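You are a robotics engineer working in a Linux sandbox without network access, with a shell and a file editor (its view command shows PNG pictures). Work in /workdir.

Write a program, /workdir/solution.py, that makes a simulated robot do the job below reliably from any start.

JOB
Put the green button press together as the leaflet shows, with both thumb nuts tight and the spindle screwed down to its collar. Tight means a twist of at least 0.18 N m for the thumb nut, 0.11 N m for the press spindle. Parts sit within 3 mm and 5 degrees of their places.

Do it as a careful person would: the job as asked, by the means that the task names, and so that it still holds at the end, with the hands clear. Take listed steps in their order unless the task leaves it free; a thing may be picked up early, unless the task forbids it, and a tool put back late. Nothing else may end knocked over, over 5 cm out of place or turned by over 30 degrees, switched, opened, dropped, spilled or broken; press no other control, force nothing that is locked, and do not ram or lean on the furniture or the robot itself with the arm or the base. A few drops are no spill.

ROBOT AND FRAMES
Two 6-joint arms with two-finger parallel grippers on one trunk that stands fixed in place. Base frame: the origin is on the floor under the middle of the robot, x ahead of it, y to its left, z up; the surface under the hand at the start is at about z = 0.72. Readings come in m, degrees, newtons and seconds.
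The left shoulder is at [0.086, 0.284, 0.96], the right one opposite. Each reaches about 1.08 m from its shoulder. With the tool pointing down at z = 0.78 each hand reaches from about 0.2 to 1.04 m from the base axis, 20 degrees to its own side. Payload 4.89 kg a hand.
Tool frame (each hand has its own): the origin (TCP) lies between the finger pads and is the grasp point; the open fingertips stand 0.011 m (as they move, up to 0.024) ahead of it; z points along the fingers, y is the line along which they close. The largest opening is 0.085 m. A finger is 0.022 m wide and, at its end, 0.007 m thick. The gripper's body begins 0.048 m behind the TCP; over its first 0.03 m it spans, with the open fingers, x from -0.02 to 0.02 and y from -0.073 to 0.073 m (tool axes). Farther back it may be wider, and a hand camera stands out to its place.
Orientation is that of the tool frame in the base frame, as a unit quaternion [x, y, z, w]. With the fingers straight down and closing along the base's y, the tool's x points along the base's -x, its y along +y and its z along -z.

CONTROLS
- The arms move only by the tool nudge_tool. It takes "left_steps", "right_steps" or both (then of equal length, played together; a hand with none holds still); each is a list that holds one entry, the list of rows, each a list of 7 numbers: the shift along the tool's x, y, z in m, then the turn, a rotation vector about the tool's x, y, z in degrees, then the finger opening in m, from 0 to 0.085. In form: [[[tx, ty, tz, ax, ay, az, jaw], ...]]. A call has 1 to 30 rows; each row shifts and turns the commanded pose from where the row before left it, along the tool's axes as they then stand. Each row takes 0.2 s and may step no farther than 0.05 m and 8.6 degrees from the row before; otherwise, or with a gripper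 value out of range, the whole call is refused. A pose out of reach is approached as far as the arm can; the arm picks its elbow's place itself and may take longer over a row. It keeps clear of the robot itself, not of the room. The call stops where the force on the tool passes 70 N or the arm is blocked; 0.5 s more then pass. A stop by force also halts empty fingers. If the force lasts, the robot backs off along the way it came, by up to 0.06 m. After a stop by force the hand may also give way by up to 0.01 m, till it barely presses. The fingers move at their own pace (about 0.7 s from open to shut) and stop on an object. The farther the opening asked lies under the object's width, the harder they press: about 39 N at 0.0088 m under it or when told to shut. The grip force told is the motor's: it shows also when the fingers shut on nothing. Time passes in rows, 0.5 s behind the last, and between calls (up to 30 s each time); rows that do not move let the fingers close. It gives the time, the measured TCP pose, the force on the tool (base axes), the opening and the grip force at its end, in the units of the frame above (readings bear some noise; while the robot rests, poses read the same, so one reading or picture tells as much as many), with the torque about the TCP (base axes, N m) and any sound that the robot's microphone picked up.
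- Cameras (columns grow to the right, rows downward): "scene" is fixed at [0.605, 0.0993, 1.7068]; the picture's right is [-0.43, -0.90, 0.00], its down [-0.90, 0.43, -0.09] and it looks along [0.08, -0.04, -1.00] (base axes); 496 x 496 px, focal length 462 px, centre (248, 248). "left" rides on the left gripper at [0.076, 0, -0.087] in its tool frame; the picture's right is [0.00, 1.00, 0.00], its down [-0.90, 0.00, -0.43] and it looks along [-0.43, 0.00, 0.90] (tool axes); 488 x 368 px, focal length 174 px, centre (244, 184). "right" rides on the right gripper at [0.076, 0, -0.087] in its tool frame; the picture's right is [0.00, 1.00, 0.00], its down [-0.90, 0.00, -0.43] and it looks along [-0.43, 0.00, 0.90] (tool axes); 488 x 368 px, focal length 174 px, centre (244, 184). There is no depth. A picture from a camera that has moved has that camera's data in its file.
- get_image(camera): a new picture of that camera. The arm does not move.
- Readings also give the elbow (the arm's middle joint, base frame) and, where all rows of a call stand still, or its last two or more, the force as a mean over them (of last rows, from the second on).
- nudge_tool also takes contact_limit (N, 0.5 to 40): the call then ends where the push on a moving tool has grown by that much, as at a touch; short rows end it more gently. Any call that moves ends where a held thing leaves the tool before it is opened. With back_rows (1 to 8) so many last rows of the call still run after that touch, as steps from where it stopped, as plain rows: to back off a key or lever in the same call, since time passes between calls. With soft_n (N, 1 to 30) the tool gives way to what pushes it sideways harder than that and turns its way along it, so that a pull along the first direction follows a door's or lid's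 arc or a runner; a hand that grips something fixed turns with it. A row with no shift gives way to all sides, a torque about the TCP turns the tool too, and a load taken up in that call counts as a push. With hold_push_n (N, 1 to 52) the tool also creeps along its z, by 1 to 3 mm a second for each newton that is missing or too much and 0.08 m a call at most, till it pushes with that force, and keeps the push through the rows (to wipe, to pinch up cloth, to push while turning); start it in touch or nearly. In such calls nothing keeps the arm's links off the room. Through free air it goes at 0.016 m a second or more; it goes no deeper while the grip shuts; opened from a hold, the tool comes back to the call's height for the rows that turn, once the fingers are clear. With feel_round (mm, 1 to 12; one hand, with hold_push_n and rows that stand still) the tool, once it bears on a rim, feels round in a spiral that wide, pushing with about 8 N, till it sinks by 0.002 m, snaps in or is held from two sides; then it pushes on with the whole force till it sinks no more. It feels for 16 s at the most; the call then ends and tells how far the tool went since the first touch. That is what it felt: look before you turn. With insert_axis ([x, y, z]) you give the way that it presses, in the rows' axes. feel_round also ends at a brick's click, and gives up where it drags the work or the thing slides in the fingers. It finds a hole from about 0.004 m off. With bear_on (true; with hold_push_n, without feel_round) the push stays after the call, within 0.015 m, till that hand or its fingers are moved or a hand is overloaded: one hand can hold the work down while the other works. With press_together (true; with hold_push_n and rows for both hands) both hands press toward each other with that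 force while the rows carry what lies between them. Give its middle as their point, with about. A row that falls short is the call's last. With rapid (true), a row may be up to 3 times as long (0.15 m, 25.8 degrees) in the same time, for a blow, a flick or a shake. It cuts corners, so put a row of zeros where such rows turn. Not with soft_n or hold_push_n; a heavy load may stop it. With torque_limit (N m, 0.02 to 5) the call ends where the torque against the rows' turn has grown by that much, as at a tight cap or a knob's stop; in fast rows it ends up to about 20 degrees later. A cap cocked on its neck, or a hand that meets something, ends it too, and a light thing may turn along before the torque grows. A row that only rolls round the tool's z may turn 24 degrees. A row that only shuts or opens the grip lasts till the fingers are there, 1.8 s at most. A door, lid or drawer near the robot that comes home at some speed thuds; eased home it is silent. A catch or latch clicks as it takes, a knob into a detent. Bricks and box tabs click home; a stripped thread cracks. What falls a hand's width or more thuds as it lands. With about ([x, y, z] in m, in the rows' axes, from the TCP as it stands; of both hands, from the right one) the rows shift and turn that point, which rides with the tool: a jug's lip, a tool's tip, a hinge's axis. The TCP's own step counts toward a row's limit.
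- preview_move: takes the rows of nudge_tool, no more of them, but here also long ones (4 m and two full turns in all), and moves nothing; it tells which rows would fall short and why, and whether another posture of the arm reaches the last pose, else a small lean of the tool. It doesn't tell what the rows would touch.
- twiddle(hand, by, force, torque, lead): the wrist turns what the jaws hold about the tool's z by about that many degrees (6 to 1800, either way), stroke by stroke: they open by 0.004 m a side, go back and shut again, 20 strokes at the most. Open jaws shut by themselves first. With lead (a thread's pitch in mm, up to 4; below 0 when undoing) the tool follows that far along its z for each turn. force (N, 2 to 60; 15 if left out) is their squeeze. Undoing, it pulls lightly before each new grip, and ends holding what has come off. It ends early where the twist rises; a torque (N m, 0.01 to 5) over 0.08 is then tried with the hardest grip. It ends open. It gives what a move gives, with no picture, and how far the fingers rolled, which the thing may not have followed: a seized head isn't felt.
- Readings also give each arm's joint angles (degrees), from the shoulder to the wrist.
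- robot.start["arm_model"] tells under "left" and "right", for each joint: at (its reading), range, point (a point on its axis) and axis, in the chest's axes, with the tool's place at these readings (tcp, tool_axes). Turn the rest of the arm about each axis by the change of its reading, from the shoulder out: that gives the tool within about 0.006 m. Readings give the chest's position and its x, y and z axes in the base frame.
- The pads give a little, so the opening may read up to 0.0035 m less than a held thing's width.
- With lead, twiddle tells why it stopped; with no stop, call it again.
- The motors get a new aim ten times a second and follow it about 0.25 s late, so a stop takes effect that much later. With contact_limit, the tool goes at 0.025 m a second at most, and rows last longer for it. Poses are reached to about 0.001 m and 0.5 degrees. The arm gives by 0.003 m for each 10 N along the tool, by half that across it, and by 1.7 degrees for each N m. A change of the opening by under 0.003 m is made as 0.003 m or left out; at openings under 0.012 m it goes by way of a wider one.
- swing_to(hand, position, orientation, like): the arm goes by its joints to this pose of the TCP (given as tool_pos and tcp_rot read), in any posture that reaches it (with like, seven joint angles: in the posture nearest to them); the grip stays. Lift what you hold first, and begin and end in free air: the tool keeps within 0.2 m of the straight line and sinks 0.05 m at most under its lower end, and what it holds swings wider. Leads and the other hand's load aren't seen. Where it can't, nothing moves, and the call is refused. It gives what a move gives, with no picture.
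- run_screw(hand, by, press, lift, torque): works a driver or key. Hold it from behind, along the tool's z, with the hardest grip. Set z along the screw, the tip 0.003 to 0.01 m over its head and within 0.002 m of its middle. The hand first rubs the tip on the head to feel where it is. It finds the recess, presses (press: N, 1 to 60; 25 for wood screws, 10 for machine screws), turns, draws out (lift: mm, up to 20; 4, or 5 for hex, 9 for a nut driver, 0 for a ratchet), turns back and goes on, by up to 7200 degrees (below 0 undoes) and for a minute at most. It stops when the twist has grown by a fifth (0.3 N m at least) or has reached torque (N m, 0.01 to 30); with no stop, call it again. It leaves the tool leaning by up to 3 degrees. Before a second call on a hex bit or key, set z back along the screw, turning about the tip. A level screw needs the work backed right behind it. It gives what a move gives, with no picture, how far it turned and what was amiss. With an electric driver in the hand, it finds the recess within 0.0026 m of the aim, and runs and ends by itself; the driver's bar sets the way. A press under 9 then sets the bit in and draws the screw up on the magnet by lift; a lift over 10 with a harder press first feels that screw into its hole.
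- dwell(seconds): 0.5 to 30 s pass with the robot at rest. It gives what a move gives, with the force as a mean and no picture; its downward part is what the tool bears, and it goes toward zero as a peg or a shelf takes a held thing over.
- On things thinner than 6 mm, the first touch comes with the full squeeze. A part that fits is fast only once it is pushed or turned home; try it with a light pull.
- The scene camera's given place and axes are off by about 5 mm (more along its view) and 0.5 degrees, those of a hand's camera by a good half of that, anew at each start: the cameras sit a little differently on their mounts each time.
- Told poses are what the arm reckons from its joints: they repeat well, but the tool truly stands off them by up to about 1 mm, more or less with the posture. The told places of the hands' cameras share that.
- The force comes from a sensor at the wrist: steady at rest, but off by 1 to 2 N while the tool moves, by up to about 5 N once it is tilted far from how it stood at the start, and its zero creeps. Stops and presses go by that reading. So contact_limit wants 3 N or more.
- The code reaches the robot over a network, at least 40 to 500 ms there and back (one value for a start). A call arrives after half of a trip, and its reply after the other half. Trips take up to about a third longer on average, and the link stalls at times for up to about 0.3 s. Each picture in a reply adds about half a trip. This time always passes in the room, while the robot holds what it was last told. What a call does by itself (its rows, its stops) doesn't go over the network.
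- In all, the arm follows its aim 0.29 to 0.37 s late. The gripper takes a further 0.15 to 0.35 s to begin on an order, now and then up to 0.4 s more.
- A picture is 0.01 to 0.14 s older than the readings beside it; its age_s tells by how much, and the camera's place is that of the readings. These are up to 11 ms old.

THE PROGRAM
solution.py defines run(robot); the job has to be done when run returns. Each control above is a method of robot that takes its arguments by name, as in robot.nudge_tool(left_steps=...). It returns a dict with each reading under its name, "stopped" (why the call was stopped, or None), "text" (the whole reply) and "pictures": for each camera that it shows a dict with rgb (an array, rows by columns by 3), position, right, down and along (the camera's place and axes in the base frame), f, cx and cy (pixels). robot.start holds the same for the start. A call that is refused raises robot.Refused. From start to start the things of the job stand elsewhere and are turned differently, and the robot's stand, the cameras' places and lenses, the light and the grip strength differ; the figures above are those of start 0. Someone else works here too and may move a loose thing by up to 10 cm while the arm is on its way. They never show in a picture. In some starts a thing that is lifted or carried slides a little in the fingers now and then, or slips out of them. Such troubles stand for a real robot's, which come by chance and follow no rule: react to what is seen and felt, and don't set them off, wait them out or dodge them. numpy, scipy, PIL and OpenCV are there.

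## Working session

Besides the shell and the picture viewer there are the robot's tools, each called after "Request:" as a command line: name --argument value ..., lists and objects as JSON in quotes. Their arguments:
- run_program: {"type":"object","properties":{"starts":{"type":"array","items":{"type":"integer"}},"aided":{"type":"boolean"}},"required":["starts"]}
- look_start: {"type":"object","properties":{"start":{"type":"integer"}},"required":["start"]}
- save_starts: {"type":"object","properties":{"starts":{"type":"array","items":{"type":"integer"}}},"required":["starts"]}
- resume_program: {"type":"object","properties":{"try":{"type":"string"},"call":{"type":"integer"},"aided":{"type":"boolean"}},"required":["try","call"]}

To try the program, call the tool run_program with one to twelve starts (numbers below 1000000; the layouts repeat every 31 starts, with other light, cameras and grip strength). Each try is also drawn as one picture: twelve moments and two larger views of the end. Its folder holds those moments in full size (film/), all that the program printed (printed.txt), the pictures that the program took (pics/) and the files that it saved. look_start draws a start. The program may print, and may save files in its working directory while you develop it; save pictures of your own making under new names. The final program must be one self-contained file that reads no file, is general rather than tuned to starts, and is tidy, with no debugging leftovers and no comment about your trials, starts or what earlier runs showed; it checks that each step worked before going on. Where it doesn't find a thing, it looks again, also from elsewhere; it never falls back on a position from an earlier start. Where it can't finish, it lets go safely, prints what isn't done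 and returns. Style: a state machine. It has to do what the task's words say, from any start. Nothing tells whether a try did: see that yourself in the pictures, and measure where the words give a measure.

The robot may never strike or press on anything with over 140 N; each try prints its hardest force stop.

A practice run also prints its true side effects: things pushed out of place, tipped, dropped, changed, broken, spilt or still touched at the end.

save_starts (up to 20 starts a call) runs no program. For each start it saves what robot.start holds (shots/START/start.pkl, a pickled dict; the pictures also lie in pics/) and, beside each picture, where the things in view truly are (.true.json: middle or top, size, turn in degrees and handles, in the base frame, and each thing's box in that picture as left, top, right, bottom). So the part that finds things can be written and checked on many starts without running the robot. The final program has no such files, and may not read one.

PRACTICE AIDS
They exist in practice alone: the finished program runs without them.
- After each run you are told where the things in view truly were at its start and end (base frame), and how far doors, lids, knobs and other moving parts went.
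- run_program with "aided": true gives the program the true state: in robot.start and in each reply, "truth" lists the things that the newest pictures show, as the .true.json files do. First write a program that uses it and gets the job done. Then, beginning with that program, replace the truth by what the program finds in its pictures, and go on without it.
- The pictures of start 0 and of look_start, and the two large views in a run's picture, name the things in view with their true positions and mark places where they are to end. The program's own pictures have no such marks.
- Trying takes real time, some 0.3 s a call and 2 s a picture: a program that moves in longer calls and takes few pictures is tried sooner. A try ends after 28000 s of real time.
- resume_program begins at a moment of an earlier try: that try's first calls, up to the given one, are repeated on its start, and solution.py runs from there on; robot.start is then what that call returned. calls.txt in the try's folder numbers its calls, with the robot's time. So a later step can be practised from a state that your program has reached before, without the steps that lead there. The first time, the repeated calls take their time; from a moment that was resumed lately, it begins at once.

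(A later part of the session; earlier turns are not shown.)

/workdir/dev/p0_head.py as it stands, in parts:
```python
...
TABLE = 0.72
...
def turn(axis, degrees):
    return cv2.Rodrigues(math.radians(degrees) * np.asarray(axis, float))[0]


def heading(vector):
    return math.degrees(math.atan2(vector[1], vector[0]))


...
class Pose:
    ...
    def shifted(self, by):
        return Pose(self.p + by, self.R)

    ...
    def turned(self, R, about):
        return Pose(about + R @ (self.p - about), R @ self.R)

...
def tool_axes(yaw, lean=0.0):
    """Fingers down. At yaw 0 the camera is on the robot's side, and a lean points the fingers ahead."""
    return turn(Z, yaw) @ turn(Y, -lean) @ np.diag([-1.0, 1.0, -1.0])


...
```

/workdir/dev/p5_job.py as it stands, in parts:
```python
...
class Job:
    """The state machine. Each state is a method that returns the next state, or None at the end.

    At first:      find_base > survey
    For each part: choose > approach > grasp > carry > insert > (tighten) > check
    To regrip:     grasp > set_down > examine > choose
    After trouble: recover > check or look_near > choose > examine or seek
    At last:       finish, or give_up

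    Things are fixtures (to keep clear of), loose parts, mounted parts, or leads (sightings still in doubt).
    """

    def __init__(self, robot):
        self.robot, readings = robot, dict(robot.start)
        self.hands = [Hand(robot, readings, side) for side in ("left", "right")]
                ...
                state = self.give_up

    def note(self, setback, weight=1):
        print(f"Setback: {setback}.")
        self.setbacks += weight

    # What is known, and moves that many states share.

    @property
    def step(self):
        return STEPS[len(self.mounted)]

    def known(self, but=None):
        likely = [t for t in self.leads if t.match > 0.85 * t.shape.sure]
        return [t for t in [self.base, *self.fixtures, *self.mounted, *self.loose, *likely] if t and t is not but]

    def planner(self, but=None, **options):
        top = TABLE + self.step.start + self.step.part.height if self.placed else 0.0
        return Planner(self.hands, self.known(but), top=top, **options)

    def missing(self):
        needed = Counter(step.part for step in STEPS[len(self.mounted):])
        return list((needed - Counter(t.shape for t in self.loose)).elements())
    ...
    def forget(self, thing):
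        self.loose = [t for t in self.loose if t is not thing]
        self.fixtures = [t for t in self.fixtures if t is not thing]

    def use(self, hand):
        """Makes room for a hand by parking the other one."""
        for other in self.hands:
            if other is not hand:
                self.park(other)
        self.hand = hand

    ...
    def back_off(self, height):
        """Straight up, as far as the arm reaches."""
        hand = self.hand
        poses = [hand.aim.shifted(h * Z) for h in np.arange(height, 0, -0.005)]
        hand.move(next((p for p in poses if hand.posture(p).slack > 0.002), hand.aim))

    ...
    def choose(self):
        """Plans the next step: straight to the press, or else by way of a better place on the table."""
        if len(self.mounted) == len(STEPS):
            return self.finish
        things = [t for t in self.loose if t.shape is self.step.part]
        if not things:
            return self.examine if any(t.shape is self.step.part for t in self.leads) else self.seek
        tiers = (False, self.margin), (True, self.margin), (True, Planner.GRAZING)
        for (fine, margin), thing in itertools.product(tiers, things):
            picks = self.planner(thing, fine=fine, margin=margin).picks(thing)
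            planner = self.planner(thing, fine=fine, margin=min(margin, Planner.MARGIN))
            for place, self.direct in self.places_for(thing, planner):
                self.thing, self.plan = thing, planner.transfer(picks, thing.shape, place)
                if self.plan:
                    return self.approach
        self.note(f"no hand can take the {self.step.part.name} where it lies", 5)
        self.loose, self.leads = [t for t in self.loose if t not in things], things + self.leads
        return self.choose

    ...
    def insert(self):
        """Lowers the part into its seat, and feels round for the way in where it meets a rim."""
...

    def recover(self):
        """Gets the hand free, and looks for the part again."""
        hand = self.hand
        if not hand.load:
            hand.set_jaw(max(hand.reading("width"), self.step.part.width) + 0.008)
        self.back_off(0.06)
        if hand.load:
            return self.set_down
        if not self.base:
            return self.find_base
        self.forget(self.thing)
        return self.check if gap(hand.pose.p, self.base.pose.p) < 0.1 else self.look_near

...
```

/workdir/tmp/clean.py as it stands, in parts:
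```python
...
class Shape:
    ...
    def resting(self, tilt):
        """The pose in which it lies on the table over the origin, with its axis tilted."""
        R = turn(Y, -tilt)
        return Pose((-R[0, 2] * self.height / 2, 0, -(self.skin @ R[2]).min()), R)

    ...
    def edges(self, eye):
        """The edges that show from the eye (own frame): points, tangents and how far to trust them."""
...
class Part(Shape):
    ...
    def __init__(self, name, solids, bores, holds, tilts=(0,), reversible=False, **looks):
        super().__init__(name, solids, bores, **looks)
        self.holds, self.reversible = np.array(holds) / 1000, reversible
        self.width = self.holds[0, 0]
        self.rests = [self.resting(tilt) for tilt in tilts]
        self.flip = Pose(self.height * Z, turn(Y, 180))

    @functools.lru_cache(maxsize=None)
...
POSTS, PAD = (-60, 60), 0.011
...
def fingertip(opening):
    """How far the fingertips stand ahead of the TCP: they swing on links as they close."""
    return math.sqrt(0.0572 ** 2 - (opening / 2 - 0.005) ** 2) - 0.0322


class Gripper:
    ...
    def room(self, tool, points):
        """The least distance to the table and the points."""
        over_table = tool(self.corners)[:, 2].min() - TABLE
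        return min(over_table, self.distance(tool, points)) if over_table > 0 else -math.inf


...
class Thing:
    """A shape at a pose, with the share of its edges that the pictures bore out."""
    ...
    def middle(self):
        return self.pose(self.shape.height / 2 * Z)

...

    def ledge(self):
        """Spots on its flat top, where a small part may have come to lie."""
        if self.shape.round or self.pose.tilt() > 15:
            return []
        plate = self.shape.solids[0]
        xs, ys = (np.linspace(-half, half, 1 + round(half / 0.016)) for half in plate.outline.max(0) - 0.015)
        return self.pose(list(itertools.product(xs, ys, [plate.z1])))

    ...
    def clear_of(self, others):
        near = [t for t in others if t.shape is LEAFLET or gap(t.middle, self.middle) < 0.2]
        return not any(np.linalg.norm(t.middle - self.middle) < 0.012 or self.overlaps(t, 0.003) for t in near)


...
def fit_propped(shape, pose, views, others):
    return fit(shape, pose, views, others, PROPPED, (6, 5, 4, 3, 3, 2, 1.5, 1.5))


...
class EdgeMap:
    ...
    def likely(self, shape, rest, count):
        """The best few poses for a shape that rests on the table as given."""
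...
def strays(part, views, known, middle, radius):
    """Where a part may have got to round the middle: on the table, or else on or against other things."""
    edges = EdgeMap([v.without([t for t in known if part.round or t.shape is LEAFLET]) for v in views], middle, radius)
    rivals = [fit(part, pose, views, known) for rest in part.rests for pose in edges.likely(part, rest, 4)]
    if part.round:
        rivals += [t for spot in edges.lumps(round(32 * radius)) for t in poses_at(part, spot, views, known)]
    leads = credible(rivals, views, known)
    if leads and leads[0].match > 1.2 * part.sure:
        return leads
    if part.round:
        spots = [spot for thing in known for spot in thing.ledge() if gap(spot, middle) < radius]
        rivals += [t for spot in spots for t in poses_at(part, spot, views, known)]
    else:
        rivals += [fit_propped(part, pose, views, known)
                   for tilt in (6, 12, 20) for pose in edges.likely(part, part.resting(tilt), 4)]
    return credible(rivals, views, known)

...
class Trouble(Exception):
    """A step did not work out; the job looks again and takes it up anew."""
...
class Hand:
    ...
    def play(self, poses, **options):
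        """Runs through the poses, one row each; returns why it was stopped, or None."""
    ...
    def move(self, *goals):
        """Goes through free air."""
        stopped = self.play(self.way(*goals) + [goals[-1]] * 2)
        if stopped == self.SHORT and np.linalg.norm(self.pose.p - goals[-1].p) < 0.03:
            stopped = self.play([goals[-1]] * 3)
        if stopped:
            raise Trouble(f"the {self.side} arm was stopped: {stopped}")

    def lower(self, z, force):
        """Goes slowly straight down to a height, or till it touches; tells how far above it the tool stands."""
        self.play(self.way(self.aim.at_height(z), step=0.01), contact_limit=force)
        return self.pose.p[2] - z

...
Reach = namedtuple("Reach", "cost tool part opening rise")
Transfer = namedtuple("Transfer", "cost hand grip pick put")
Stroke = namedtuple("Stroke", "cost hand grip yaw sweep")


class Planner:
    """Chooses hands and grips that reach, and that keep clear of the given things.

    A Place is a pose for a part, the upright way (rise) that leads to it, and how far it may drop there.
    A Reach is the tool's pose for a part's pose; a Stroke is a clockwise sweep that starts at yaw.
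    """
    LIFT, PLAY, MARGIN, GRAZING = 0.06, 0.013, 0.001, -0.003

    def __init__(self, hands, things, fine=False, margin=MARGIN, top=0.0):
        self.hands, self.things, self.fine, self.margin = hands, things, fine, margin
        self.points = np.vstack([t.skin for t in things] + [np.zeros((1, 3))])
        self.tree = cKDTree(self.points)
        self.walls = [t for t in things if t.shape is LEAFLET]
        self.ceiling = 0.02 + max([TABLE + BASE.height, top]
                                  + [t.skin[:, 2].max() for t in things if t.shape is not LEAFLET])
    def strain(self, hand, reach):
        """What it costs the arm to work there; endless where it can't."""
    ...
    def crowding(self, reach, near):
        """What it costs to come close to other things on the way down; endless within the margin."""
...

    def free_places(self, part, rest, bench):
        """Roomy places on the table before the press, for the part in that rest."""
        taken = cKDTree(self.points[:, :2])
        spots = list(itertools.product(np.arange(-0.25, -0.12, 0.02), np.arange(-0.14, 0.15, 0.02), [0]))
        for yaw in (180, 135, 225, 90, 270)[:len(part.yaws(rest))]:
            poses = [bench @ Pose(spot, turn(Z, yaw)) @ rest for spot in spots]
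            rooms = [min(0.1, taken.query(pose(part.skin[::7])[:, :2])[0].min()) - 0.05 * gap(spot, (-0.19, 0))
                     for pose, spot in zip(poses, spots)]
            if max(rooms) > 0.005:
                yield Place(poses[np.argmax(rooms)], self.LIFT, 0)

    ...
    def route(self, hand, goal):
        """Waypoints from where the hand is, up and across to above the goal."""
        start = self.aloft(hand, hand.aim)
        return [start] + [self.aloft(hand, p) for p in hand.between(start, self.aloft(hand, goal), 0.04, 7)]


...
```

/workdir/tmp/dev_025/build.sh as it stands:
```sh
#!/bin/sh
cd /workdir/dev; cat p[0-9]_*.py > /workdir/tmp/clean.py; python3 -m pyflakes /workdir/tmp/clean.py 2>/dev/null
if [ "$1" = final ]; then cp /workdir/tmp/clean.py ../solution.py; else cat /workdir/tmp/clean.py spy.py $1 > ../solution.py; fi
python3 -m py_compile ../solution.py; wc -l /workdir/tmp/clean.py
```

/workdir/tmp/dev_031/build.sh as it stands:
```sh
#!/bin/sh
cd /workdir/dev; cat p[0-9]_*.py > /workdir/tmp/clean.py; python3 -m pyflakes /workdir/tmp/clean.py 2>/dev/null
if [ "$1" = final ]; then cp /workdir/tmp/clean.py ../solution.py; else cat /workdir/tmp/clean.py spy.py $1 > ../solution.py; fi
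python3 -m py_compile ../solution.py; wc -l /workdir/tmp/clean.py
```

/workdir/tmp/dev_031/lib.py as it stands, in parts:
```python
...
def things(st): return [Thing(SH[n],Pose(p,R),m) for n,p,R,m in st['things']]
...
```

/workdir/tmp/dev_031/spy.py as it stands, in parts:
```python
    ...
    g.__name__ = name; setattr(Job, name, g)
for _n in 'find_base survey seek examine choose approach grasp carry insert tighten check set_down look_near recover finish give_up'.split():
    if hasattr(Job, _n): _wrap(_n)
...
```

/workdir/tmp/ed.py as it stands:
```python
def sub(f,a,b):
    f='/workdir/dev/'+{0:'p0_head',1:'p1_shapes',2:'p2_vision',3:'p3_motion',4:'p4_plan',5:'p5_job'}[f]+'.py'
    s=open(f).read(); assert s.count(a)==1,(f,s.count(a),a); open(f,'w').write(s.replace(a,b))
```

Request:
run_program --starts '[377,379,382,384,387,388,389,390,391,393,394,397]'

```text
start 377: the program ran to its end; ended at 1062 s after 417 calls; force stops 0; side effects: none; picture: runs/033_start377/film.png
truly, at the start (base frame, m): lower die middle [0.674, 0.034, 0.737], turned 36.0 degrees; die ring middle [0.86, -0.34, 0.731], turned 113.0 degrees; die spring middle [0.885, 0.175, 0.746], turned -10.0 degrees; die spring middle [0.67, -0.031, 0.746], turned -145.0 degrees; ram plate middle [0.624, 0.226, 0.726], turned 172.0 degrees; upper die middle [0.658, -0.224, 0.737], turned 55.0 degrees; press bridge middle [0.753, 0.129, 0.73], turned 6.0 degrees; thumb nut middle [0.737, -0.345, 0.727], turned -100.0 degrees; thumb nut middle [0.59, -0.215, 0.727], turned -91.0 degrees; press spindle middle [0.95, -0.283, 0.736], turned -63.0 degrees; press base middle [0.785, -0.025, 0.788], turned -90.0 degrees; large flower button middle [0.705, -0.419, 0.724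], turned 106.0 degrees; spindle block middle [0.875, -0.155, 0.74], turned -90.0 degrees; large flower button middle [0.789, -0.421, 0.724], turned -125.0 degrees
truly, at the end (base frame, m): lower die middle [0.785, -0.026, 0.749], turned 51.0 degrees; die ring middle [0.785, -0.025, 0.767], turned 149.0 degrees; die spring middle [0.786, 0.034, 0.768], turned -11.0 degrees; die spring middle [0.785, -0.085, 0.768], turned -150.0 degrees; ram plate middle [0.786, -0.026, 0.8], turned 90.0 degrees; upper die middle [0.786, -0.026, 0.799], turned 88.0 degrees; press bridge middle [0.785, -0.026, 0.842], turned -90.0 degrees; thumb nut middle [0.785, -0.085, 0.855], turned 34.0 degrees; thumb nut middle [0.785, 0.035, 0.855], turned 37.0 degrees; press spindle middle [0.785, -0.026, 0.856], turned -129.0 degrees; brooch back middle [0.69, -0.54, 0.735], turned -95.0 degrees; large flower button middle [0.705, -0.419, 0.724], turned 106.0 degrees; brooch back middle [0.69, -0.605, 0.735], turned 4.0 degrees
Setback: the jaws missed the ram plate.
The press is put together.

start 379: the program ran to its end; ended at 1147 s after 455 calls; force stops 0; side effects: none; picture: runs/033_start379/film.png
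truly, at the start (base frame, m): lower die middle [0.689, -0.022, 0.737], turned 35.0 degrees; die ring middle [0.859, -0.086, 0.731], turned 80.0 degrees; die spring middle [0.612, 0.194, 0.746], turned 116.0 degrees; die spring middle [0.879, 0.202, 0.746], turned 134.0 degrees; ram plate middle [0.64, 0.308, 0.726], turned -169.0 degrees; upper die middle [0.633, 0.114, 0.737], turned 58.0 degrees; press bridge middle [0.83, 0.358, 0.73], turned 109.0 degrees; thumb nut middle [0.723, -0.165, 0.727], turned -42.0 degrees; thumb nut middle [0.877, 0.132, 0.727], turned -47.0 degrees; press spindle middle [0.84, -0.16, 0.736], turned 174.0 degrees; press base middle [0.785, 0.125, 0.788], turned -90.0 degrees; large flower button middle [0.705, -0.269, 0.724], turned 106.0 degrees
truly, at the end (base frame, m): lower die middle [0.785, 0.124, 0.749], turned 32.0 degrees; die ring middle [0.785, 0.124, 0.767], turned 72.0 degrees; die spring middle [0.785, 0.185, 0.768], turned 127.0 degrees; die spring middle [0.785, 0.065, 0.768], turned 132.0 degrees; ram plate middle [0.786, 0.124, 0.8], turned 90.0 degrees; upper die middle [0.786, 0.124, 0.799], turned 29.0 degrees; press bridge middle [0.785, 0.124, 0.842], turned 90.0 degrees; thumb nut middle [0.785, 0.065, 0.855], turned 83.0 degrees; thumb nut middle [0.785, 0.185, 0.855], turned 123.0 degrees; press spindle middle [0.785, 0.124, 0.856], turned -159.0 degrees; brooch back middle [0.69, -0.455, 0.735], turned 4.0 degrees; brooch back middle [0.69, -0.39, 0.735], turned -95.0 degrees; brooch back middle [0.69, -0.52, 0.735], turned 103.0 degrees; large flower button middle [0.705, -0.269, 0.724], turned 106.0 degrees
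Setback: the jaws missed the upper die.
Setback: the upper die slipped out of the fingers.
The press is put together.

start 382: the program ran to its end; ended at 1098 s after 452 calls; force stops 0; side effects: none; picture: runs/033_start382/film.png
truly, at the start (base frame, m): lower die middle [0.759, -0.185, 0.737], turned -2.0 degrees; die ring middle [0.743, 0.0, 0.731], turned -1.0 degrees; die spring middle [0.751, 0.215, 0.746], turned -40.0 degrees; die spring middle [0.682, 0.309, 0.746], turned 177.0 degrees; ram plate middle [0.901, 0.282, 0.726], turned 150.0 degrees; upper die middle [0.717, -0.128, 0.737], turned 38.0 degrees; press bridge middle [0.627, 0.193, 0.73], turned -100.0 degrees; thumb nut middle [0.687, 0.036, 0.727], turned 114.0 degrees; thumb nut middle [0.823, -0.116, 0.727], turned -58.0 degrees; press spindle middle [0.941, -0.215, 0.736], turned -20.0 degrees; press base middle [0.835, 0.075, 0.788], turned -90.0 degrees; large flower button middle [0.755, -0.319, 0.724], turned 106.0 degrees
truly, at the end (base frame, m): lower die middle [0.835, 0.074, 0.749], turned 31.0 degrees; die ring middle [0.835, 0.074, 0.767], turned -22.0 degrees; die spring middle [0.836, 0.015, 0.768], turned -65.0 degrees; die spring middle [0.835, 0.134, 0.768], turned 163.0 degrees; ram plate middle [0.835, 0.075, 0.8], turned 90.0 degrees; upper die middle [0.835, 0.075, 0.799], turned 36.0 degrees; press bridge middle [0.628, 0.193, 0.738], turned -100.0 degrees; thumb nut middle [0.687, 0.036, 0.727], turned 114.0 degrees; thumb nut middle [0.823, -0.116, 0.727], turned -58.0 degrees; press spindle middle [0.941, -0.215, 0.736], turned -20.0 degrees; brooch back middle [0.74, -0.44, 0.735], turned -95.0 degrees; brooch back middle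 [0.74, -0.505, 0.735], turned 4.0 degrees; brooch back middle [0.74, -0.57, 0.735], turned 103.0 degrees
Setback: the ram plate slipped out of the fingers.
Setback: the press bridge slipped out of the fingers.
Setback: the press bridge is missing.
Setback: the press bridge is missing.
Setback: the press bridge is missing.
Setback: the press bridge is missing.
Setback: the press bridge is missing.
Setback: the press bridge is missing.
Not done: press bridge, thumb nut, thumb nut, press spindle

start 384: the program ran to its end; ended at 1042 s after 410 calls; force stops 0; side effects: none; picture: runs/033_start384/film.png
truly, at the start (base frame, m): lower die middle [0.598, -0.184, 0.737], turned 139.0 degrees; die ring middle [0.752, -0.268, 0.731], turned -77.0 degrees; die spring middle [0.669, 0.197, 0.746], turned 93.0 degrees; die spring middle [0.727, 0.196, 0.746], turned 89.0 degrees; ram plate middle [0.864, 0.108, 0.726], turned -54.0 degrees; upper die middle [0.937, -0.374, 0.737], turned -31.0 degrees; press bridge middle [0.738, 0.045, 0.73], turned 91.0 degrees; thumb nut middle [0.685, -0.371, 0.727], turned 121.0 degrees; thumb nut middle [0.923, -0.092, 0.727], turned -102.0 degrees; press spindle middle [0.88, -0.227, 0.736], turned 156.0 degrees; press base middle [0.835, -0.075, 0.788], turned -90.0 degrees; large flower button middle [0.755, -0.469, 0.724], turned 106.0 degrees; spindle block middle [0.932, -0.205, 0.74], turned -89.0 degrees
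truly, at the end (base frame, m): lower die middle [0.835, -0.075, 0.749], turned 158.0 degrees; die ring middle [0.835, -0.075, 0.767], turned -40.0 degrees; die spring middle [0.835, -0.016, 0.768], turned 86.0 degrees; die spring middle [0.835, -0.136, 0.768], turned 70.0 degrees; ram plate middle [0.835, -0.076, 0.8], turned -90.0 degrees; upper die middle [0.834, -0.076, 0.799], turned 4.0 degrees; press bridge middle [0.835, -0.074, 0.842], turned 90.0 degrees; thumb nut middle [0.835, -0.015, 0.855], turned -102.0 degrees; thumb nut middle [0.835, -0.135, 0.855], turned -60.0 degrees; press spindle middle [0.835, -0.074, 0.856], turned -138.0 degrees; large flower button middle [0.755, -0.469, 0.724], turned 106.0 degrees
Setback: the jaws missed the lower die.
The press is put together.

start 387: the program ran to its end; ended at 962 s after 411 calls; force stops 0; side effects: none; picture: runs/033_start387/film.png
truly, at the start (base frame, m): lower die middle [0.753, -0.252, 0.737], turned -38.0 degrees; die ring middle [0.61, -0.322, 0.731], turned 44.0 degrees; die spring middle [0.612, 0.026, 0.746], turned 3.0 degrees; die spring middle [0.494, -0.167, 0.746], turned 127.0 degrees; ram plate middle [0.708, 0.12, 0.726], turned -52.0 degrees; upper die middle [0.936, -0.187, 0.737], turned 113.0 degrees; press bridge middle [0.544, 0.089, 0.73], turned 33.0 degrees; thumb nut middle [0.629, -0.25, 0.727], turned 70.0 degrees; thumb nut middle [1.029, -0.125, 0.727], turned 55.0 degrees; press spindle middle [0.896, -0.26, 0.736], turned 24.0 degrees; press base middle [0.714, -0.099, 0.788], turned -45.0 degrees; spindle block middle [0.87, -0.127, 0.74], turned -45.0 degrees
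truly, at the end (base frame, m): lower die middle [0.715, -0.099, 0.749], turned -26.0 degrees; die ring middle [0.715, -0.099, 0.767], turned 54.0 degrees; die spring middle [0.756, -0.142, 0.768], turned -3.0 degrees; die spring middle [0.672, -0.057, 0.768], turned 127.0 degrees; ram plate middle [0.714, -0.1, 0.8], turned -45.0 degrees; upper die middle [0.714, -0.1, 0.799], turned 131.0 degrees; press bridge middle [0.714, -0.099, 0.842], turned -45.0 degrees; thumb nut middle [0.672, -0.056, 0.855], turned -145.0 degrees; thumb nut middle [0.756, -0.141, 0.855], turned 171.0 degrees; press spindle middle [0.714, -0.099, 0.856], turned -51.0 degrees
Setback: the thumb nut slipped out of the fingers.
The press is put together.

start 388: the program ran to its end; ended at 1101 s after 436 calls; force stops 0; side effects: none; picture: runs/033_start388/film.png
truly, at the start (base frame, m): lower die middle [0.801, -0.247, 0.737], turned 110.0 degrees; die ring middle [0.692, -0.097, 0.731], turned -120.0 degrees; die spring middle [0.621, 0.032, 0.746], turned 58.0 degrees; die spring middle [0.85, 0.103, 0.746], turned -82.0 degrees; ram plate middle [0.738, 0.235, 0.726], turned -171.0 degrees; upper die middle [0.72, -0.276, 0.737], turned -126.0 degrees; press bridge middle [0.742, 0.136, 0.73], turned -153.0 degrees; thumb nut middle [0.878, -0.254, 0.727], turned 17.0 degrees; thumb nut middle [0.957, -0.258, 0.727], turned 52.0 degrees; press spindle middle [0.924, -0.18, 0.736], turned -137.0 degrees; large flower button middle [0.705, -0.419, 0.724], turned 106.0 degrees; large flower button middle [0.789, -0.421, 0.724], turned -125.0 degrees; spindle block middle [0.875, -0.155, 0.74], turned -90.0 degrees; press base middle [0.785, -0.025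, 0.788], turned -90.0 degrees; large flower button middle [0.876, -0.42, 0.724], turned 4.0 degrees; brooch back middle [0.69, -0.54, 0.735], turned -95.0 degrees
truly, at the end (base frame, m): lower die middle [0.785, -0.025, 0.749], turned 144.0 degrees; die ring middle [0.786, -0.025, 0.767], turned -99.0 degrees; die spring middle [0.786, 0.035, 0.768], turned 64.0 degrees; die spring middle [0.785, -0.085, 0.768], turned -106.0 degrees; ram plate middle [0.785, -0.025, 0.8], turned 90.0 degrees; upper die middle [0.785, -0.026, 0.799], turned -93.0 degrees; press bridge middle [0.785, -0.024, 0.842], turned 90.0 degrees; thumb nut middle [0.785, 0.035, 0.855], turned 160.0 degrees; thumb nut middle [0.785, -0.085, 0.855], turned -171.0 degrees; press spindle middle [0.785, -0.024, 0.856], turned -134.0 degrees; brooch back middle [0.69, -0.54, 0.735], turned -95.0 degrees; large flower button middle [0.705, -0.419, 0.724], turned 106.0 degrees; brooch back middle [0.69, -0.605, 0.735], turned 4.0 degrees
Setback: the ram plate slipped out of the fingers.
Setback: the press spindle is not where it was.
The press is put together.

start 389: the program ran to its end; ended at 1476 s after 651 calls; force stops 0; side effects: none; picture: runs/033_start389/film.png
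truly, at the start (base frame, m): lower die middle [0.796, -0.19, 0.737], turned 105.0 degrees; die ring middle [0.863, -0.308, 0.731], turned 20.0 degrees; die spring middle [0.599, -0.097, 0.746], turned -139.0 degrees; die spring middle [0.604, 0.086, 0.746], turned 98.0 degrees; ram plate middle [0.697, 0.132, 0.726], turned -94.0 degrees; upper die middle [0.683, -0.087, 0.737], turned 46.0 degrees; press bridge middle [0.929, 0.168, 0.73], turned -91.0 degrees; thumb nut middle [0.782, 0.173, 0.727], turned -134.0 degrees; thumb nut middle [0.873, 0.021, 0.727], turned 77.0 degrees; press spindle middle [0.948, -0.167, 0.736], turned 29.0 degrees; press base middle [0.785, -0.025, 0.788], turned -90.0 degrees; large flower button middle [0.705, -0.419, 0.724], turned 106.0 degrees
truly, at the end (base frame, m): lower die middle [0.785, -0.025, 0.749], turned 123.0 degrees; die ring middle [0.785, -0.026, 0.767], turned 56.0 degrees; die spring middle [0.785, -0.085, 0.768], turned -141.0 degrees; die spring middle [0.785, 0.035, 0.768], turned 91.0 degrees; ram plate middle [0.785, -0.025, 0.8], turned -90.0 degrees; upper die middle [0.785, -0.024, 0.799], turned 58.0 degrees; press bridge middle [0.784, -0.025, 0.842], turned -90.0 degrees; thumb nut middle [0.785, 0.035, 0.855], turned -22.0 degrees; thumb nut middle [0.785, -0.085, 0.855], turned -142.0 degrees; press spindle middle [0.784, -0.025, 0.856], turned -86.0 degrees; brooch back middle [0.69, -0.54, 0.735], turned -95.0 degrees; large flower button middle [0.705, -0.419, 0.724], turned 106.0 degrees; brooch back middle [0.69, -0.605, 0.735], turned 4.0 degrees
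Setback: the thumb nut does not get tight.
Setback: the thumb nut is not home yet.
The press is put together.

start 390: the program ran to its end; ended at 993 s after 420 calls; force stops 0; side effects: none; picture: runs/033_start390/film.png
truly, at the start (base frame, m): lower die middle [0.795, -0.171, 0.737], turned -39.0 degrees; die ring middle [0.788, -0.282, 0.731], turned 91.0 degrees; die spring middle [0.67, 0.217, 0.746], turned 5.0 degrees; die spring middle [0.741, 0.107, 0.746], turned 38.0 degrees; ram plate middle [0.582, 0.167, 0.726], turned -80.0 degrees; upper die middle [0.675, 0.085, 0.737], turned -117.0 degrees; press bridge middle [0.828, 0.184, 0.73], turned -84.0 degrees; thumb nut middle [0.909, -0.049, 0.727], turned 87.0 degrees; thumb nut middle [0.902, 0.027, 0.727], turned 109.0 degrees; press spindle middle [0.629, -0.163, 0.736], turned -117.0 degrees; large flower button middle [0.705, -0.419, 0.724], turned 106.0 degrees; spindle block middle [0.875, -0.155, 0.74], turned -90.0 degrees; large flower button middle [0.789, -0.421, 0.724], turned -125.0 degrees; press base middle [0.785, -0.025, 0.788], turned -90.0 degrees; large flower button middle [0.876, -0.42, 0.724], turned 4.0 degrees
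truly, at the end (base frame, m): lower die middle [0.786, -0.025, 0.749], turned -8.0 degrees; die ring middle [0.786, -0.026, 0.767], turned 127.0 degrees; die spring middle [0.785, 0.034, 0.768], turned -9.0 degrees; die spring middle [0.785, -0.086, 0.768], turned 27.0 degrees; ram plate middle [0.786, -0.026, 0.8], turned -90.0 degrees; upper die middle [0.786, -0.027, 0.799], turned -129.0 degrees; press bridge middle [0.784, -0.025, 0.842], turned -90.0 degrees; thumb nut middle [0.785, 0.035, 0.855], turned -173.0 degrees; thumb nut middle [0.785, -0.085, 0.855], turned -132.0 degrees; press spindle middle [0.784, -0.025, 0.856], turned 156.0 degrees; brooch back middle [0.69, -0.54, 0.735], turned -95.0 degrees; large flower button middle [0.705, -0.419, 0.724], turned 106.0 degrees; brooch back middle [0.69, -0.605, 0.735], turned 4.0 degrees
Setback: the lower die is not where it was.
The press is put together.

start 391: the program ran to its end; ended at 929 s after 393 calls; force stops 0; side effects: none; picture: runs/033_start391/film.png
truly, at the start (base frame, m): lower die middle [0.718, -0.342, 0.737], turned 74.0 degrees; die ring middle [0.829, -0.315, 0.731], turned 9.0 degrees; die spring middle [0.631, 0.022, 0.746], turned -1.0 degrees; die spring middle [0.611, 0.157, 0.746], turned -170.0 degrees; ram plate middle [0.568, 0.262, 0.726], turned 170.0 degrees; upper die middle [0.574, -0.266, 0.737], turned -143.0 degrees; press bridge middle [0.825, 0.082, 0.73], turned 84.0 degrees; thumb nut middle [0.884, -0.246, 0.727], turned 145.0 degrees; thumb nut middle [0.602, -0.075, 0.727], turned 45.0 degrees; press spindle middle [0.683, -0.164, 0.736], turned 116.0 degrees; large flower button middle [0.655, -0.419, 0.724], turned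 106.0 degrees; large flower button middle [0.739, -0.421, 0.724], turned -125.0 degrees; large flower button middle [0.826, -0.42, 0.724], turned 4.0 degrees; spindle block middle [0.825, -0.155, 0.74], turned -90.0 degrees; brooch back middle [0.64, -0.54, 0.735], turned -95.0 degrees; centre dome middle [0.83, -0.545, 0.726], turned 180.0 degrees
truly, at the end (base frame, m): lower die middle [0.735, -0.025, 0.749], turned 107.0 degrees; die ring middle [0.735, -0.025, 0.767], turned 45.0 degrees; die spring middle [0.735, 0.035, 0.768], turned 7.0 degrees; die spring middle [0.735, -0.085, 0.768], turned 175.0 degrees; ram plate middle [0.735, -0.025, 0.8], turned 90.0 degrees; upper die middle [0.735, -0.025, 0.799], turned -110.0 degrees; press bridge middle [0.735, -0.025, 0.842], turned 90.0 degrees; thumb nut middle [0.735, 0.035, 0.855], turned -79.0 degrees; thumb nut middle [0.735, -0.085, 0.855], turned 160.0 degrees; press spindle middle [0.735, -0.025, 0.856], turned -165.0 degrees; brooch back middle [0.64, -0.54, 0.735], turned -95.0 degrees; large flower button middle [0.655, -0.419, 0.724], turned 106.0 degrees; brooch back middle [0.64, -0.605, 0.735], turned 4.0 degrees; large flower button middle [0.739, -0.421, 0.724], turned -125.0 degrees; brooch jig middle [0.727, -0.605, 0.728], turned -90.0 degrees
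The press is put together.

start 393: the program ran to its end; ended at 953 s after 397 calls; force stops 0; side effects: none; picture: runs/033_start393/film.png
truly, at the start (base frame, m): lower die middle [0.696, -0.164, 0.737], turned 96.0 degrees; die ring middle [0.797, -0.28, 0.731], turned 7.0 degrees; die spring middle [0.767, 0.228, 0.746], turned 64.0 degrees; die spring middle [0.637, -0.036, 0.746], turned -12.0 degrees; ram plate middle [0.704, 0.21, 0.726], turned 86.0 degrees; upper die middle [0.823, -0.112, 0.737], turned 128.0 degrees; press bridge middle [0.865, 0.216, 0.73], turned -54.0 degrees; thumb nut middle [0.87, -0.272, 0.727], turned -64.0 degrees; thumb nut middle [0.973, 0.082, 0.727], turned -103.0 degrees; press spindle middle [0.78, -0.202, 0.736], turned -71.0 degrees
truly, at the end (base frame, m): lower die middle [0.835, 0.024, 0.749], turned 111.0 degrees; die ring middle [0.835, 0.024, 0.767], turned 43.0 degrees; die spring middle [0.835, -0.036, 0.768], turned 42.0 degrees; die spring middle [0.835, 0.084, 0.768], turned 0.0 degrees; ram plate middle [0.836, 0.024, 0.8], turned 90.0 degrees; upper die middle [0.836, 0.024, 0.799], turned 112.0 degrees; press bridge middle [0.836, 0.026, 0.842], turned -90.0 degrees; thumb nut middle [0.835, 0.085, 0.855], turned 79.0 degrees; thumb nut middle [0.835, -0.035, 0.855], turned 16.0 degrees; press spindle middle [0.836, 0.026, 0.856], turned -148.0 degrees; brooch back middle [0.74, -0.49, 0.735], turned -95.0 degrees; brooch back middle [0.74, -0.555, 0.735], turned 4.0 degrees
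The press is put together.

start 394: the program ran to its end; ended at 990 s after 403 calls; force stops 0; side effects: none; picture: runs/033_start394/film.png
truly, at the start (base frame, m): lower die middle [0.737, -0.097, 0.737], turned -19.0 degrees; die ring middle [0.593, 0.068, 0.731], turned -85.0 degrees; die spring middle [0.668, 0.228, 0.746], turned -177.0 degrees; die spring middle [0.918, 0.16, 0.746], turned -91.0 degrees; ram plate middle [0.777, 0.292, 0.726], turned -114.0 degrees; upper die middle [0.611, -0.089, 0.737], turned -40.0 degrees; press bridge middle [0.871, 0.301, 0.73], turned -96.0 degrees; thumb nut middle [0.668, 0.105, 0.727], turned -9.0 degrees; thumb nut middle [0.688, -0.04, 0.727], turned -8.0 degrees; press spindle middle [0.931, 0.042, 0.736], turned 23.0 degrees; large flower button middle [0.705, -0.319, 0.724], turned 106.0 degrees; large flower button middle [0.789, -0.321, 0.724], turned -125.0 degrees; brooch back middle [0.69, -0.44, 0.735], turned -95.0 degrees; spindle block middle [0.875, -0.055, 0.74], turned -90.0 degrees; press base middle [0.785, 0.075, 0.788], turned -90.0 degrees; large flower button middle [0.876, -0.32, 0.724], turned 4.0 degrees
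truly, at the end (base frame, m): lower die middle [0.785, 0.075, 0.749], turned -1.0 degrees; die ring middle [0.785, 0.075, 0.767], turned -107.0 degrees; die spring middle [0.784, 0.015, 0.768], turned 163.0 degrees; die spring middle [0.785, 0.135, 0.768], turned -87.0 degrees; ram plate middle [0.784, 0.075, 0.8], turned 90.0 degrees; upper die middle [0.784, 0.076, 0.799], turned -26.0 degrees; press bridge middle [0.784, 0.075, 0.842], turned 90.0 degrees; thumb nut middle [0.784, 0.015, 0.855], turned 101.0 degrees; thumb nut middle [0.785, 0.135, 0.855], turned 126.0 degrees; press spindle middle [0.784, 0.075, 0.856], turned -75.0 degrees; brooch back middle [0.69, -0.44, 0.735], turned -95.0 degrees; brooch back middle [0.69, -0.505, 0.735], turned 4.0 degrees; large flower button middle [0.705, -0.319, 0.724], turned 106.0 degrees
The press is put together.

start 397: the program ran to its end; ended at 957 s after 400 calls; force stops 0; side effects: none; picture: runs/033_start397/film.png
truly, at the start (base frame, m): lower die middle [0.519, 0.151, 0.737], turned 105.0 degrees; die ring middle [0.675, 0.01, 0.731], turned 121.0 degrees; die spring middle [0.678, 0.162, 0.746], turned -47.0 degrees; die spring middle [0.659, 0.374, 0.746], turned -21.0 degrees; ram plate middle [0.767, 0.279, 0.726], turned -96.0 degrees; upper die middle [0.737, -0.108, 0.737], turned 169.0 degrees; press bridge middle [0.871, 0.292, 0.73], turned 113.0 degrees; thumb nut middle [0.617, 0.199, 0.727], turned 21.0 degrees; thumb nut middle [0.727, -0.225, 0.727], turned -108.0 degrees; press spindle middle [0.894, -0.184, 0.736], turned -157.0 degrees; press base middle [0.785, 0.075, 0.788], turned -90.0 degrees; large flower button middle [0.705, -0.319, 0.724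], turned 106.0 degrees; spindle block middle [0.875, -0.055, 0.74], turned -90.0 degrees; large flower button middle [0.789, -0.321, 0.724], turned -125.0 degrees
truly, at the end (base frame, m): lower die middle [0.786, 0.074, 0.749], turned 87.0 degrees; die ring middle [0.786, 0.074, 0.767], turned 114.0 degrees; die spring middle [0.785, 0.015, 0.768], turned -54.0 degrees; die spring middle [0.785, 0.134, 0.768], turned -52.0 degrees; ram plate middle [0.785, 0.074, 0.8], turned 90.0 degrees; upper die middle [0.785, 0.074, 0.799], turned -174.0 degrees; press bridge middle [0.786, 0.074, 0.842], turned 90.0 degrees; thumb nut middle [0.785, 0.134, 0.855], turned 146.0 degrees; thumb nut middle [0.785, 0.014, 0.855], turned 35.0 degrees; press spindle middle [0.786, 0.074, 0.856], turned -137.0 degrees; brooch back middle [0.69, -0.44, 0.735], turned -95.0 degrees; brooch back middle [0.69, -0.505, 0.735], turned 4.0 degrees; large flower button middle [0.705, -0.319, 0.724], turned 106.0 degrees
The press is put together.
```

View /workdir/runs/033_start382/film.png

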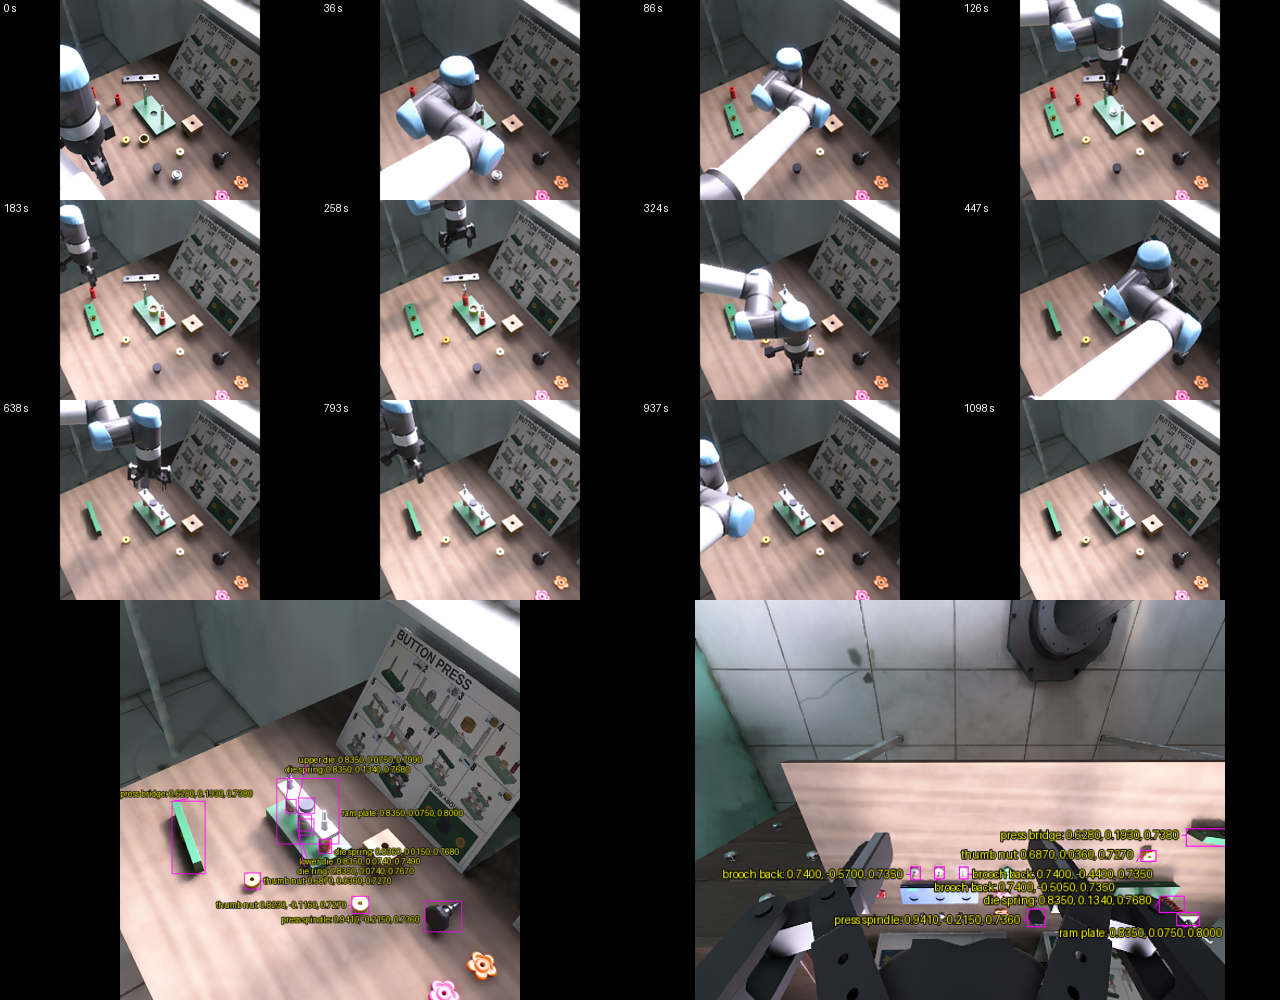

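```bash
cd /workdir; cp solution.py tmp/final_033.py; ls runs/033_start382/pics | wc -l; ls runs/033_start382/pics/*.png | sed 's/.*\///' | tr '\n' ' ' | cut -c1-1500; cat tmp/v.py; cat dev/lib.py
```

```text
372
000_left.png 000_right.png 000_scene.png 002_left.png 004_right.png 009_left.png 012_left.png 014_left.png 018_left.png 022_right.png 024_right.png 027_right.png 030_right.png 033_right.png 041_right.png 043_right.png 055_right.png 057_right.png 061_left.png 070_left.png 073_left.png 081_left.png 083_left.png 086_left.png 093_left.png 095_left.png 105_left.png 107_left.png 110_left.png 118_left.png 120_left.png 130_left.png 132_left.png 134_left.png 144_left.png 147_left.png 149_left.png 153_left.png 155_left.png 158_left.png 160_left.png 167_left.png 169_left.png 177_left.png 179_left.png 181_left.png 188_left.png 190_left.png 198_left.png 200_left.png 202_left.png 213_left.png 216_left.png 218_left.png 220_left.png 222_left.png 225_left.png 227_left.png 229_left.png 231_left.png 233_left.png 236_left.png 238_left.png 240_left.png 242_left.png 245_right.png 248_right.png 250_right.png 252_right.png 254_right.png 256_right.png 259_right.png 261_right.png 263_right.png 265_right.png 267_right.png 270_right.png 272_right.png 274_right.png 276_right.png 278_right.png 280_right.png 283_right.png 285_right.png 287_right.png 289_right.png 291_right.png 294_left.png 296_left.png 299_left.png 301_left.png 303_left.png 305_left.png 307_left.png 309_left.png 311_left.png 313_left.png 316_left.png 318_left.png 320_left.png 322_left.png 325_left.png 327_left.png 329_left.png 331_left.png 333_left.png 335_left.png 337_left.png 339_left.png 343_right.png 345_right.png 347_right.png 349_rig
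# v.py RUN x,y,z half scale n1 n2 ... : crops of pictures with known things drawn
exec(open('/workdir/dev/lib.py').read())
L=load(sys.argv[1]); c=np.array(eval(sys.argv[2]))/1000; h=int(sys.argv[3]); sc=float(sys.argv[4]); C=calls(L); ims=[]
ns=[]
for a in sys.argv[5:]:
    lo,_,hi=a.partition('-'); ns+=[n for n in range(int(lo),int(hi or lo)+1) if C[n][0]=='get_image']
for n in ns:
    v=view_at(L,n); im=draw(v,things(state_at(L,n)),sc,(c,h)); cv2.putText(im,str(n),(2,14),0,0.5,(0,0,255),1); ims.append(im)
tile(ims,min(len(ims),1400//(2*h)))
import pickle, json, glob, time, os, sys
for _p in sorted(glob.glob('/workdir/dev/p[0-9]_*.py')):
    exec(compile(open(_p).read(), _p, 'exec'))
np.set_printoptions(precision=2, suppress=True, linewidth=180)
def mkview(d, side, mount):
    tool=Pose(d[side+'_tool_pos'], Rotation.from_quat(d[side+'_tcp_rot']).as_matrix())
    return View(d['pictures'][side], mount, tool, d[side+'_width'])
def draw(view, things, scale=2, crop=None, mask=False, gain=1.0):
    im=cv2.resize(np.clip(view.rgb[:,:,::-1]*gain,0,255).astype(np.uint8),None,fx=scale,fy=scale,interpolation=cv2.INTER_CUBIC)
    if mask:
        m=cv2.resize(view.open,None,fx=scale,fy=scale,interpolation=cv2.INTER_NEAREST)
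        cs,_=cv2.findContours(m,cv2.RETR_LIST,cv2.CHAIN_APPROX_NONE); cv2.drawContours(im,cs,-1,(255,255,0),1)
    for t in things:
        P,_,w=t.shape.edges(t.pose.inverse()(view.camera.p))
        P=t.pose(P); px=view.project(P)[0]
        for p,ok in zip(px,view.shows(px)):
            if ok: cv2.circle(im,tuple(int(v) for v in ((p+0.5)*scale-0.5).round()),1,(255,0,255),-1)
    if crop is not None:
        c,h=crop; u,v=((view.project(np.array([c]))[0][0])*scale).astype(int)
        im=cv2.copyMakeBorder(im,h,h,h,h,0); u=int(np.clip(u,0,im.shape[1]-2*h)); v=int(np.clip(v,0,im.shape[0]-2*h)); im=im[v:v+2*h,u:u+2*h]
    return im
def tile(ims,n,path='/workdir/tmp/m.png'):
    ims=list(ims)
    while len(ims)%n: ims.append(np.zeros_like(ims[0]))
    cv2.imwrite(path,np.vstack([np.hstack(ims[i:i+n]) for i in range(0,len(ims),n)]))
def load(run):
    f=open(f'/workdir/runs/{run}/log.pkl','rb'); out=[]
    while True:
        try: e=pickle.load(f)
        except (EOFError,pickle.UnpicklingError): return out
        for p in e[2].get('pictures',{}).values():
            if np.ndim(p['rgb'])<3: p['rgb']=cv2.imdecode(p['rgb'],1)
        out.append(e)
def views_of(L, mounts):
    return [mkview(d,kw['camera'],mounts[kw['camera']]) for n,kw,d in L if n=='get_image']
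def truth_of(s):
    T={}
    for k in (s%31,s%31+31):
      for h in ('scene','left','right'):
        p=f'/workdir/shots/{k}/pics/000_{h}.true.json'
        if os.path.exists(p):
            for t in json.load(open(p))['things']: T[(t['name'],round(t['centre'][0],2),round(t['centre'][1],2))]=t
    return list(T.values())
def state_at(L,n):
    return [d for a,b,d in L if a=='state' and d['n']<=n][-1]
def calls(L): return [e for e in L if e[0]!='state']
SH={s.name:s for s in [BASE,BLOCK,LEAFLET,LOWER_DIE,RING,SPRING,RAM,UPPER_DIE,BRIDGE,NUT,SPINDLE]}
def things(st): return [Thing(SH[n],Pose(p,R),m) for n,p,R,m in st['things']]
def view_at(L,n):
    st=state_at(L,n); c=calls(L)[n]; side=c[1]['camera']; m=Mount(); m.correct(st['mounts'][side=='right'])
    return mkview(c[2],side,m)
```

```bash
cd /workdir; ls runs/033_start389/pics/*.png | sed 's/.*\///; s/.png//' | tr '\n' ' ' | cut -c1-2000; echo; cat runs/033_start389/pics/$(ls runs/033_start389/pics | grep json | tail -1); sed -n 1,3p runs/033_start389/calls.txt
```

```text
000_left 000_right 000_scene 002_left 004_right 008_left 011_left 013_left 016_left 020_right 022_right 025_right 028_right 031_right 040_right 042_right 053_right 056_right 058_right 068_right 070_right 078_right 081_right 083_right 090_right 093_right 102_right 104_right 108_left 116_left 118_left 127_left 129_left 132_left 138_left 141_left 151_left 153_left 157_right 164_right 166_right 176_right 178_right 182_left 189_left 192_left 201_left 203_left 206_left 212_left 214_left 223_right 225_right 348_right 350_right 353_left 360_left 362_left 371_left 373_left 597_left 599_left 601_left 603_left 643_left 645_left 648_right 654_right 656_right 664_right 666_right 709_right 711_right 

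{"position": [0.8038, -0.0981, 1.0374], "right": [-0.9671, -0.2546, 0.0035], "down": [-0.2287, 0.8743, 0.4282], "along": [-0.1121, 0.4133, -0.9037], "f": 174.3, "cx": 244.0, "cy": 184.0, "age_s": 0.049}1 2.1 s nudge_tool
2 2.2 s get_image
3 4.5 s nudge_tool
```

```bash
cd /workdir; cat > /tmp/e.py <<'EOF'
exec(open('/workdir/tmp/ed.py').read())
sub(1, """        self.flip = Pose(self.height * Z, turn(Y, 180))
""", """        self.on_edge = Pose((0, self.height / 2, self.width / 2), turn(X, 90))
        self.flip = Pose(self.height * Z, turn(Y, 180))
""")
sub(2, """    def ledge(self):
""", """    @property
    def on_edge(self):
        \"\"\"Whether it is a plate that stands on its long edge.\"\"\"
        return not self.shape.round and abs(self.pose.R[2, 1]) > 0.9

    def ledge(self):
""")
sub(2, """        rivals += [fit_propped(part, pose, views, known)
                   for tilt in (6, 12, 20) for pose in edges.likely(part, part.resting(tilt), 4)]
""", """        rests = [part.resting(tilt) for tilt in (6, 12, 20)] + [part.on_edge]
        rivals += [fit_propped(part, pose, views, known) for rest in rests for pose in edges.likely(part, rest, 4)]
""")
sub(4, """Stroke = namedtuple("Stroke", "cost hand grip yaw sweep")
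""", """Stroke = namedtuple("Stroke", "cost hand grip yaw sweep")
Push = namedtuple("Push", "cost hand start end fallen")
""")
sub(4, "LIFT, PLAY, MARGIN, GRAZING = 0.06, 0.013, 0.001, -0.003", "LIFT, PLAY, NARROW, MARGIN, GRAZING = 0.06, 0.013, 0.014, 0.001, -0.003")
sub(4, """    def free_places(self""", """    def push(self, thing):
        \"\"\"The best way to tip a plate off its long edge with the fingertips: right side up, where there is room.\"\"\"
        pushes, near, foot = [], self.near(thing.middle), np.r_[thing.middle[:2], TABLE]
        for cost, away in enumerate((180, 0)):
            way, axis, _ = turn(Z, heading(thing.pose.R[:, 2]) + away).T
            fallen = thing.pose.turned(turn(axis, 90), foot + thing.shape.height / 2 * way)
            cost += 0 if Thing(thing.shape, fallen).clear_of(self.things) else 3
            for hand, yaw, lean in itertools.product(self.hands, range(0, 360, 30), (0, 20, 40)):
                R = tool_axes(yaw, lean)
                tool = Pose(foot + (0.025 + PAD * abs(R[2, 0])) * Z - fingertip(self.NARROW) * R[:, 2], R)
                ends = [Reach(0, tool.shifted(d * way), fallen, self.NARROW, self.LIFT) for d in (-0.036, 0.008)]
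                total = cost + max(self.strain(hand, end) + self.crowding(end, near) for end in ends)
                pushes.append(Push(total, hand, ends[0].tool, ends[1].tool, fallen))
        best = min(pushes, key=lambda p: p.cost)
        return best if best.cost < math.inf else None

    def free_places(self""")
sub(5, """        tiers = (False""", """        if things[0].on_edge:
            self.thing = things[0]
            return self.tip_over
        tiers = (False""")
sub(5, """    def recover(self):
""", """    def tip_over(self):
        \"\"\"Lays a plate flat that has come to stand on its long edge.\"\"\"
        thing = self.thing
        push = self.planner(thing, fine=True).push(thing)
        if not push:
            raise Trouble(f"no hand can lay the {thing.shape.name} flat")
        self.use(push.hand)
        hand = self.hand
        hand.jaw = Planner.NARROW
        hand.move(*self.planner().route(hand, push.start), push.start.shifted(0.025 * Z))
        if hand.lower(push.start.p[2], 8) > 0.002:
            raise Trouble(f"something is in the way of the {thing.shape.name}")
        hand.play(hand.way(push.end, step=0.01), contact_limit=8)
        self.forget(thing)
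        self.leads.insert(0, Thing(thing.shape, push.fallen, 1.0))
        self.setbacks += 1
        self.back_off(Planner.LIFT)
        return self.examine

    def recover(self):
""")
sub(5, "    To regrip:     grasp > set_down > examine > choose\n", "    To regrip:     grasp > set_down, or tip_over; then examine > choose\n")
EOF
python3 /tmp/e.py; sed -i "s/check set_down look_near/check set_down tip_over look_near/" dev/spy.py; dev/build.sh; cat dev/e10.py
```

```text
1642 /workdir/tmp/clean.py

# injected drops: at a chosen moment of carrying, the jaws open by themselves
_carry, _grasp = Job.carry, Job.grasp
def _drop(self, why):
    hand = self.hand; part = hand.load.shape
    _say('** injected drop', part.name, why)
    hand.load = None; hand.jaw = min(OPEN, hand.span + 0.02); hand.play([hand.aim] * 4)
    raise Trouble(f'the {part.name} slipped out of the fingers')
def carry(self):
    if not hasattr(self, 'rng'):
        self.rng = np.random.default_rng(int(abs(self.base.pose.p[0]) * 1e7) % 100000)
        self.todo = set(self.rng.choice([0, 0, 0, 1, 1, 2, 3, 4, 5, 5, 6, 7, 8, 9], 4).tolist())
    k = len(self.mounted)
    if k in self.todo:
        self.todo.remove(k); hand, put = self.hand, self.plan.put
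        way = self.planner().route(hand, upright(put.tool, 40))
        hand.move(*way[:1 + int(self.rng.uniform(0.1, 0.97) * len(way))])
        _drop(self, 'in carry')
    return _carry(self)
Job.carry = carry
```

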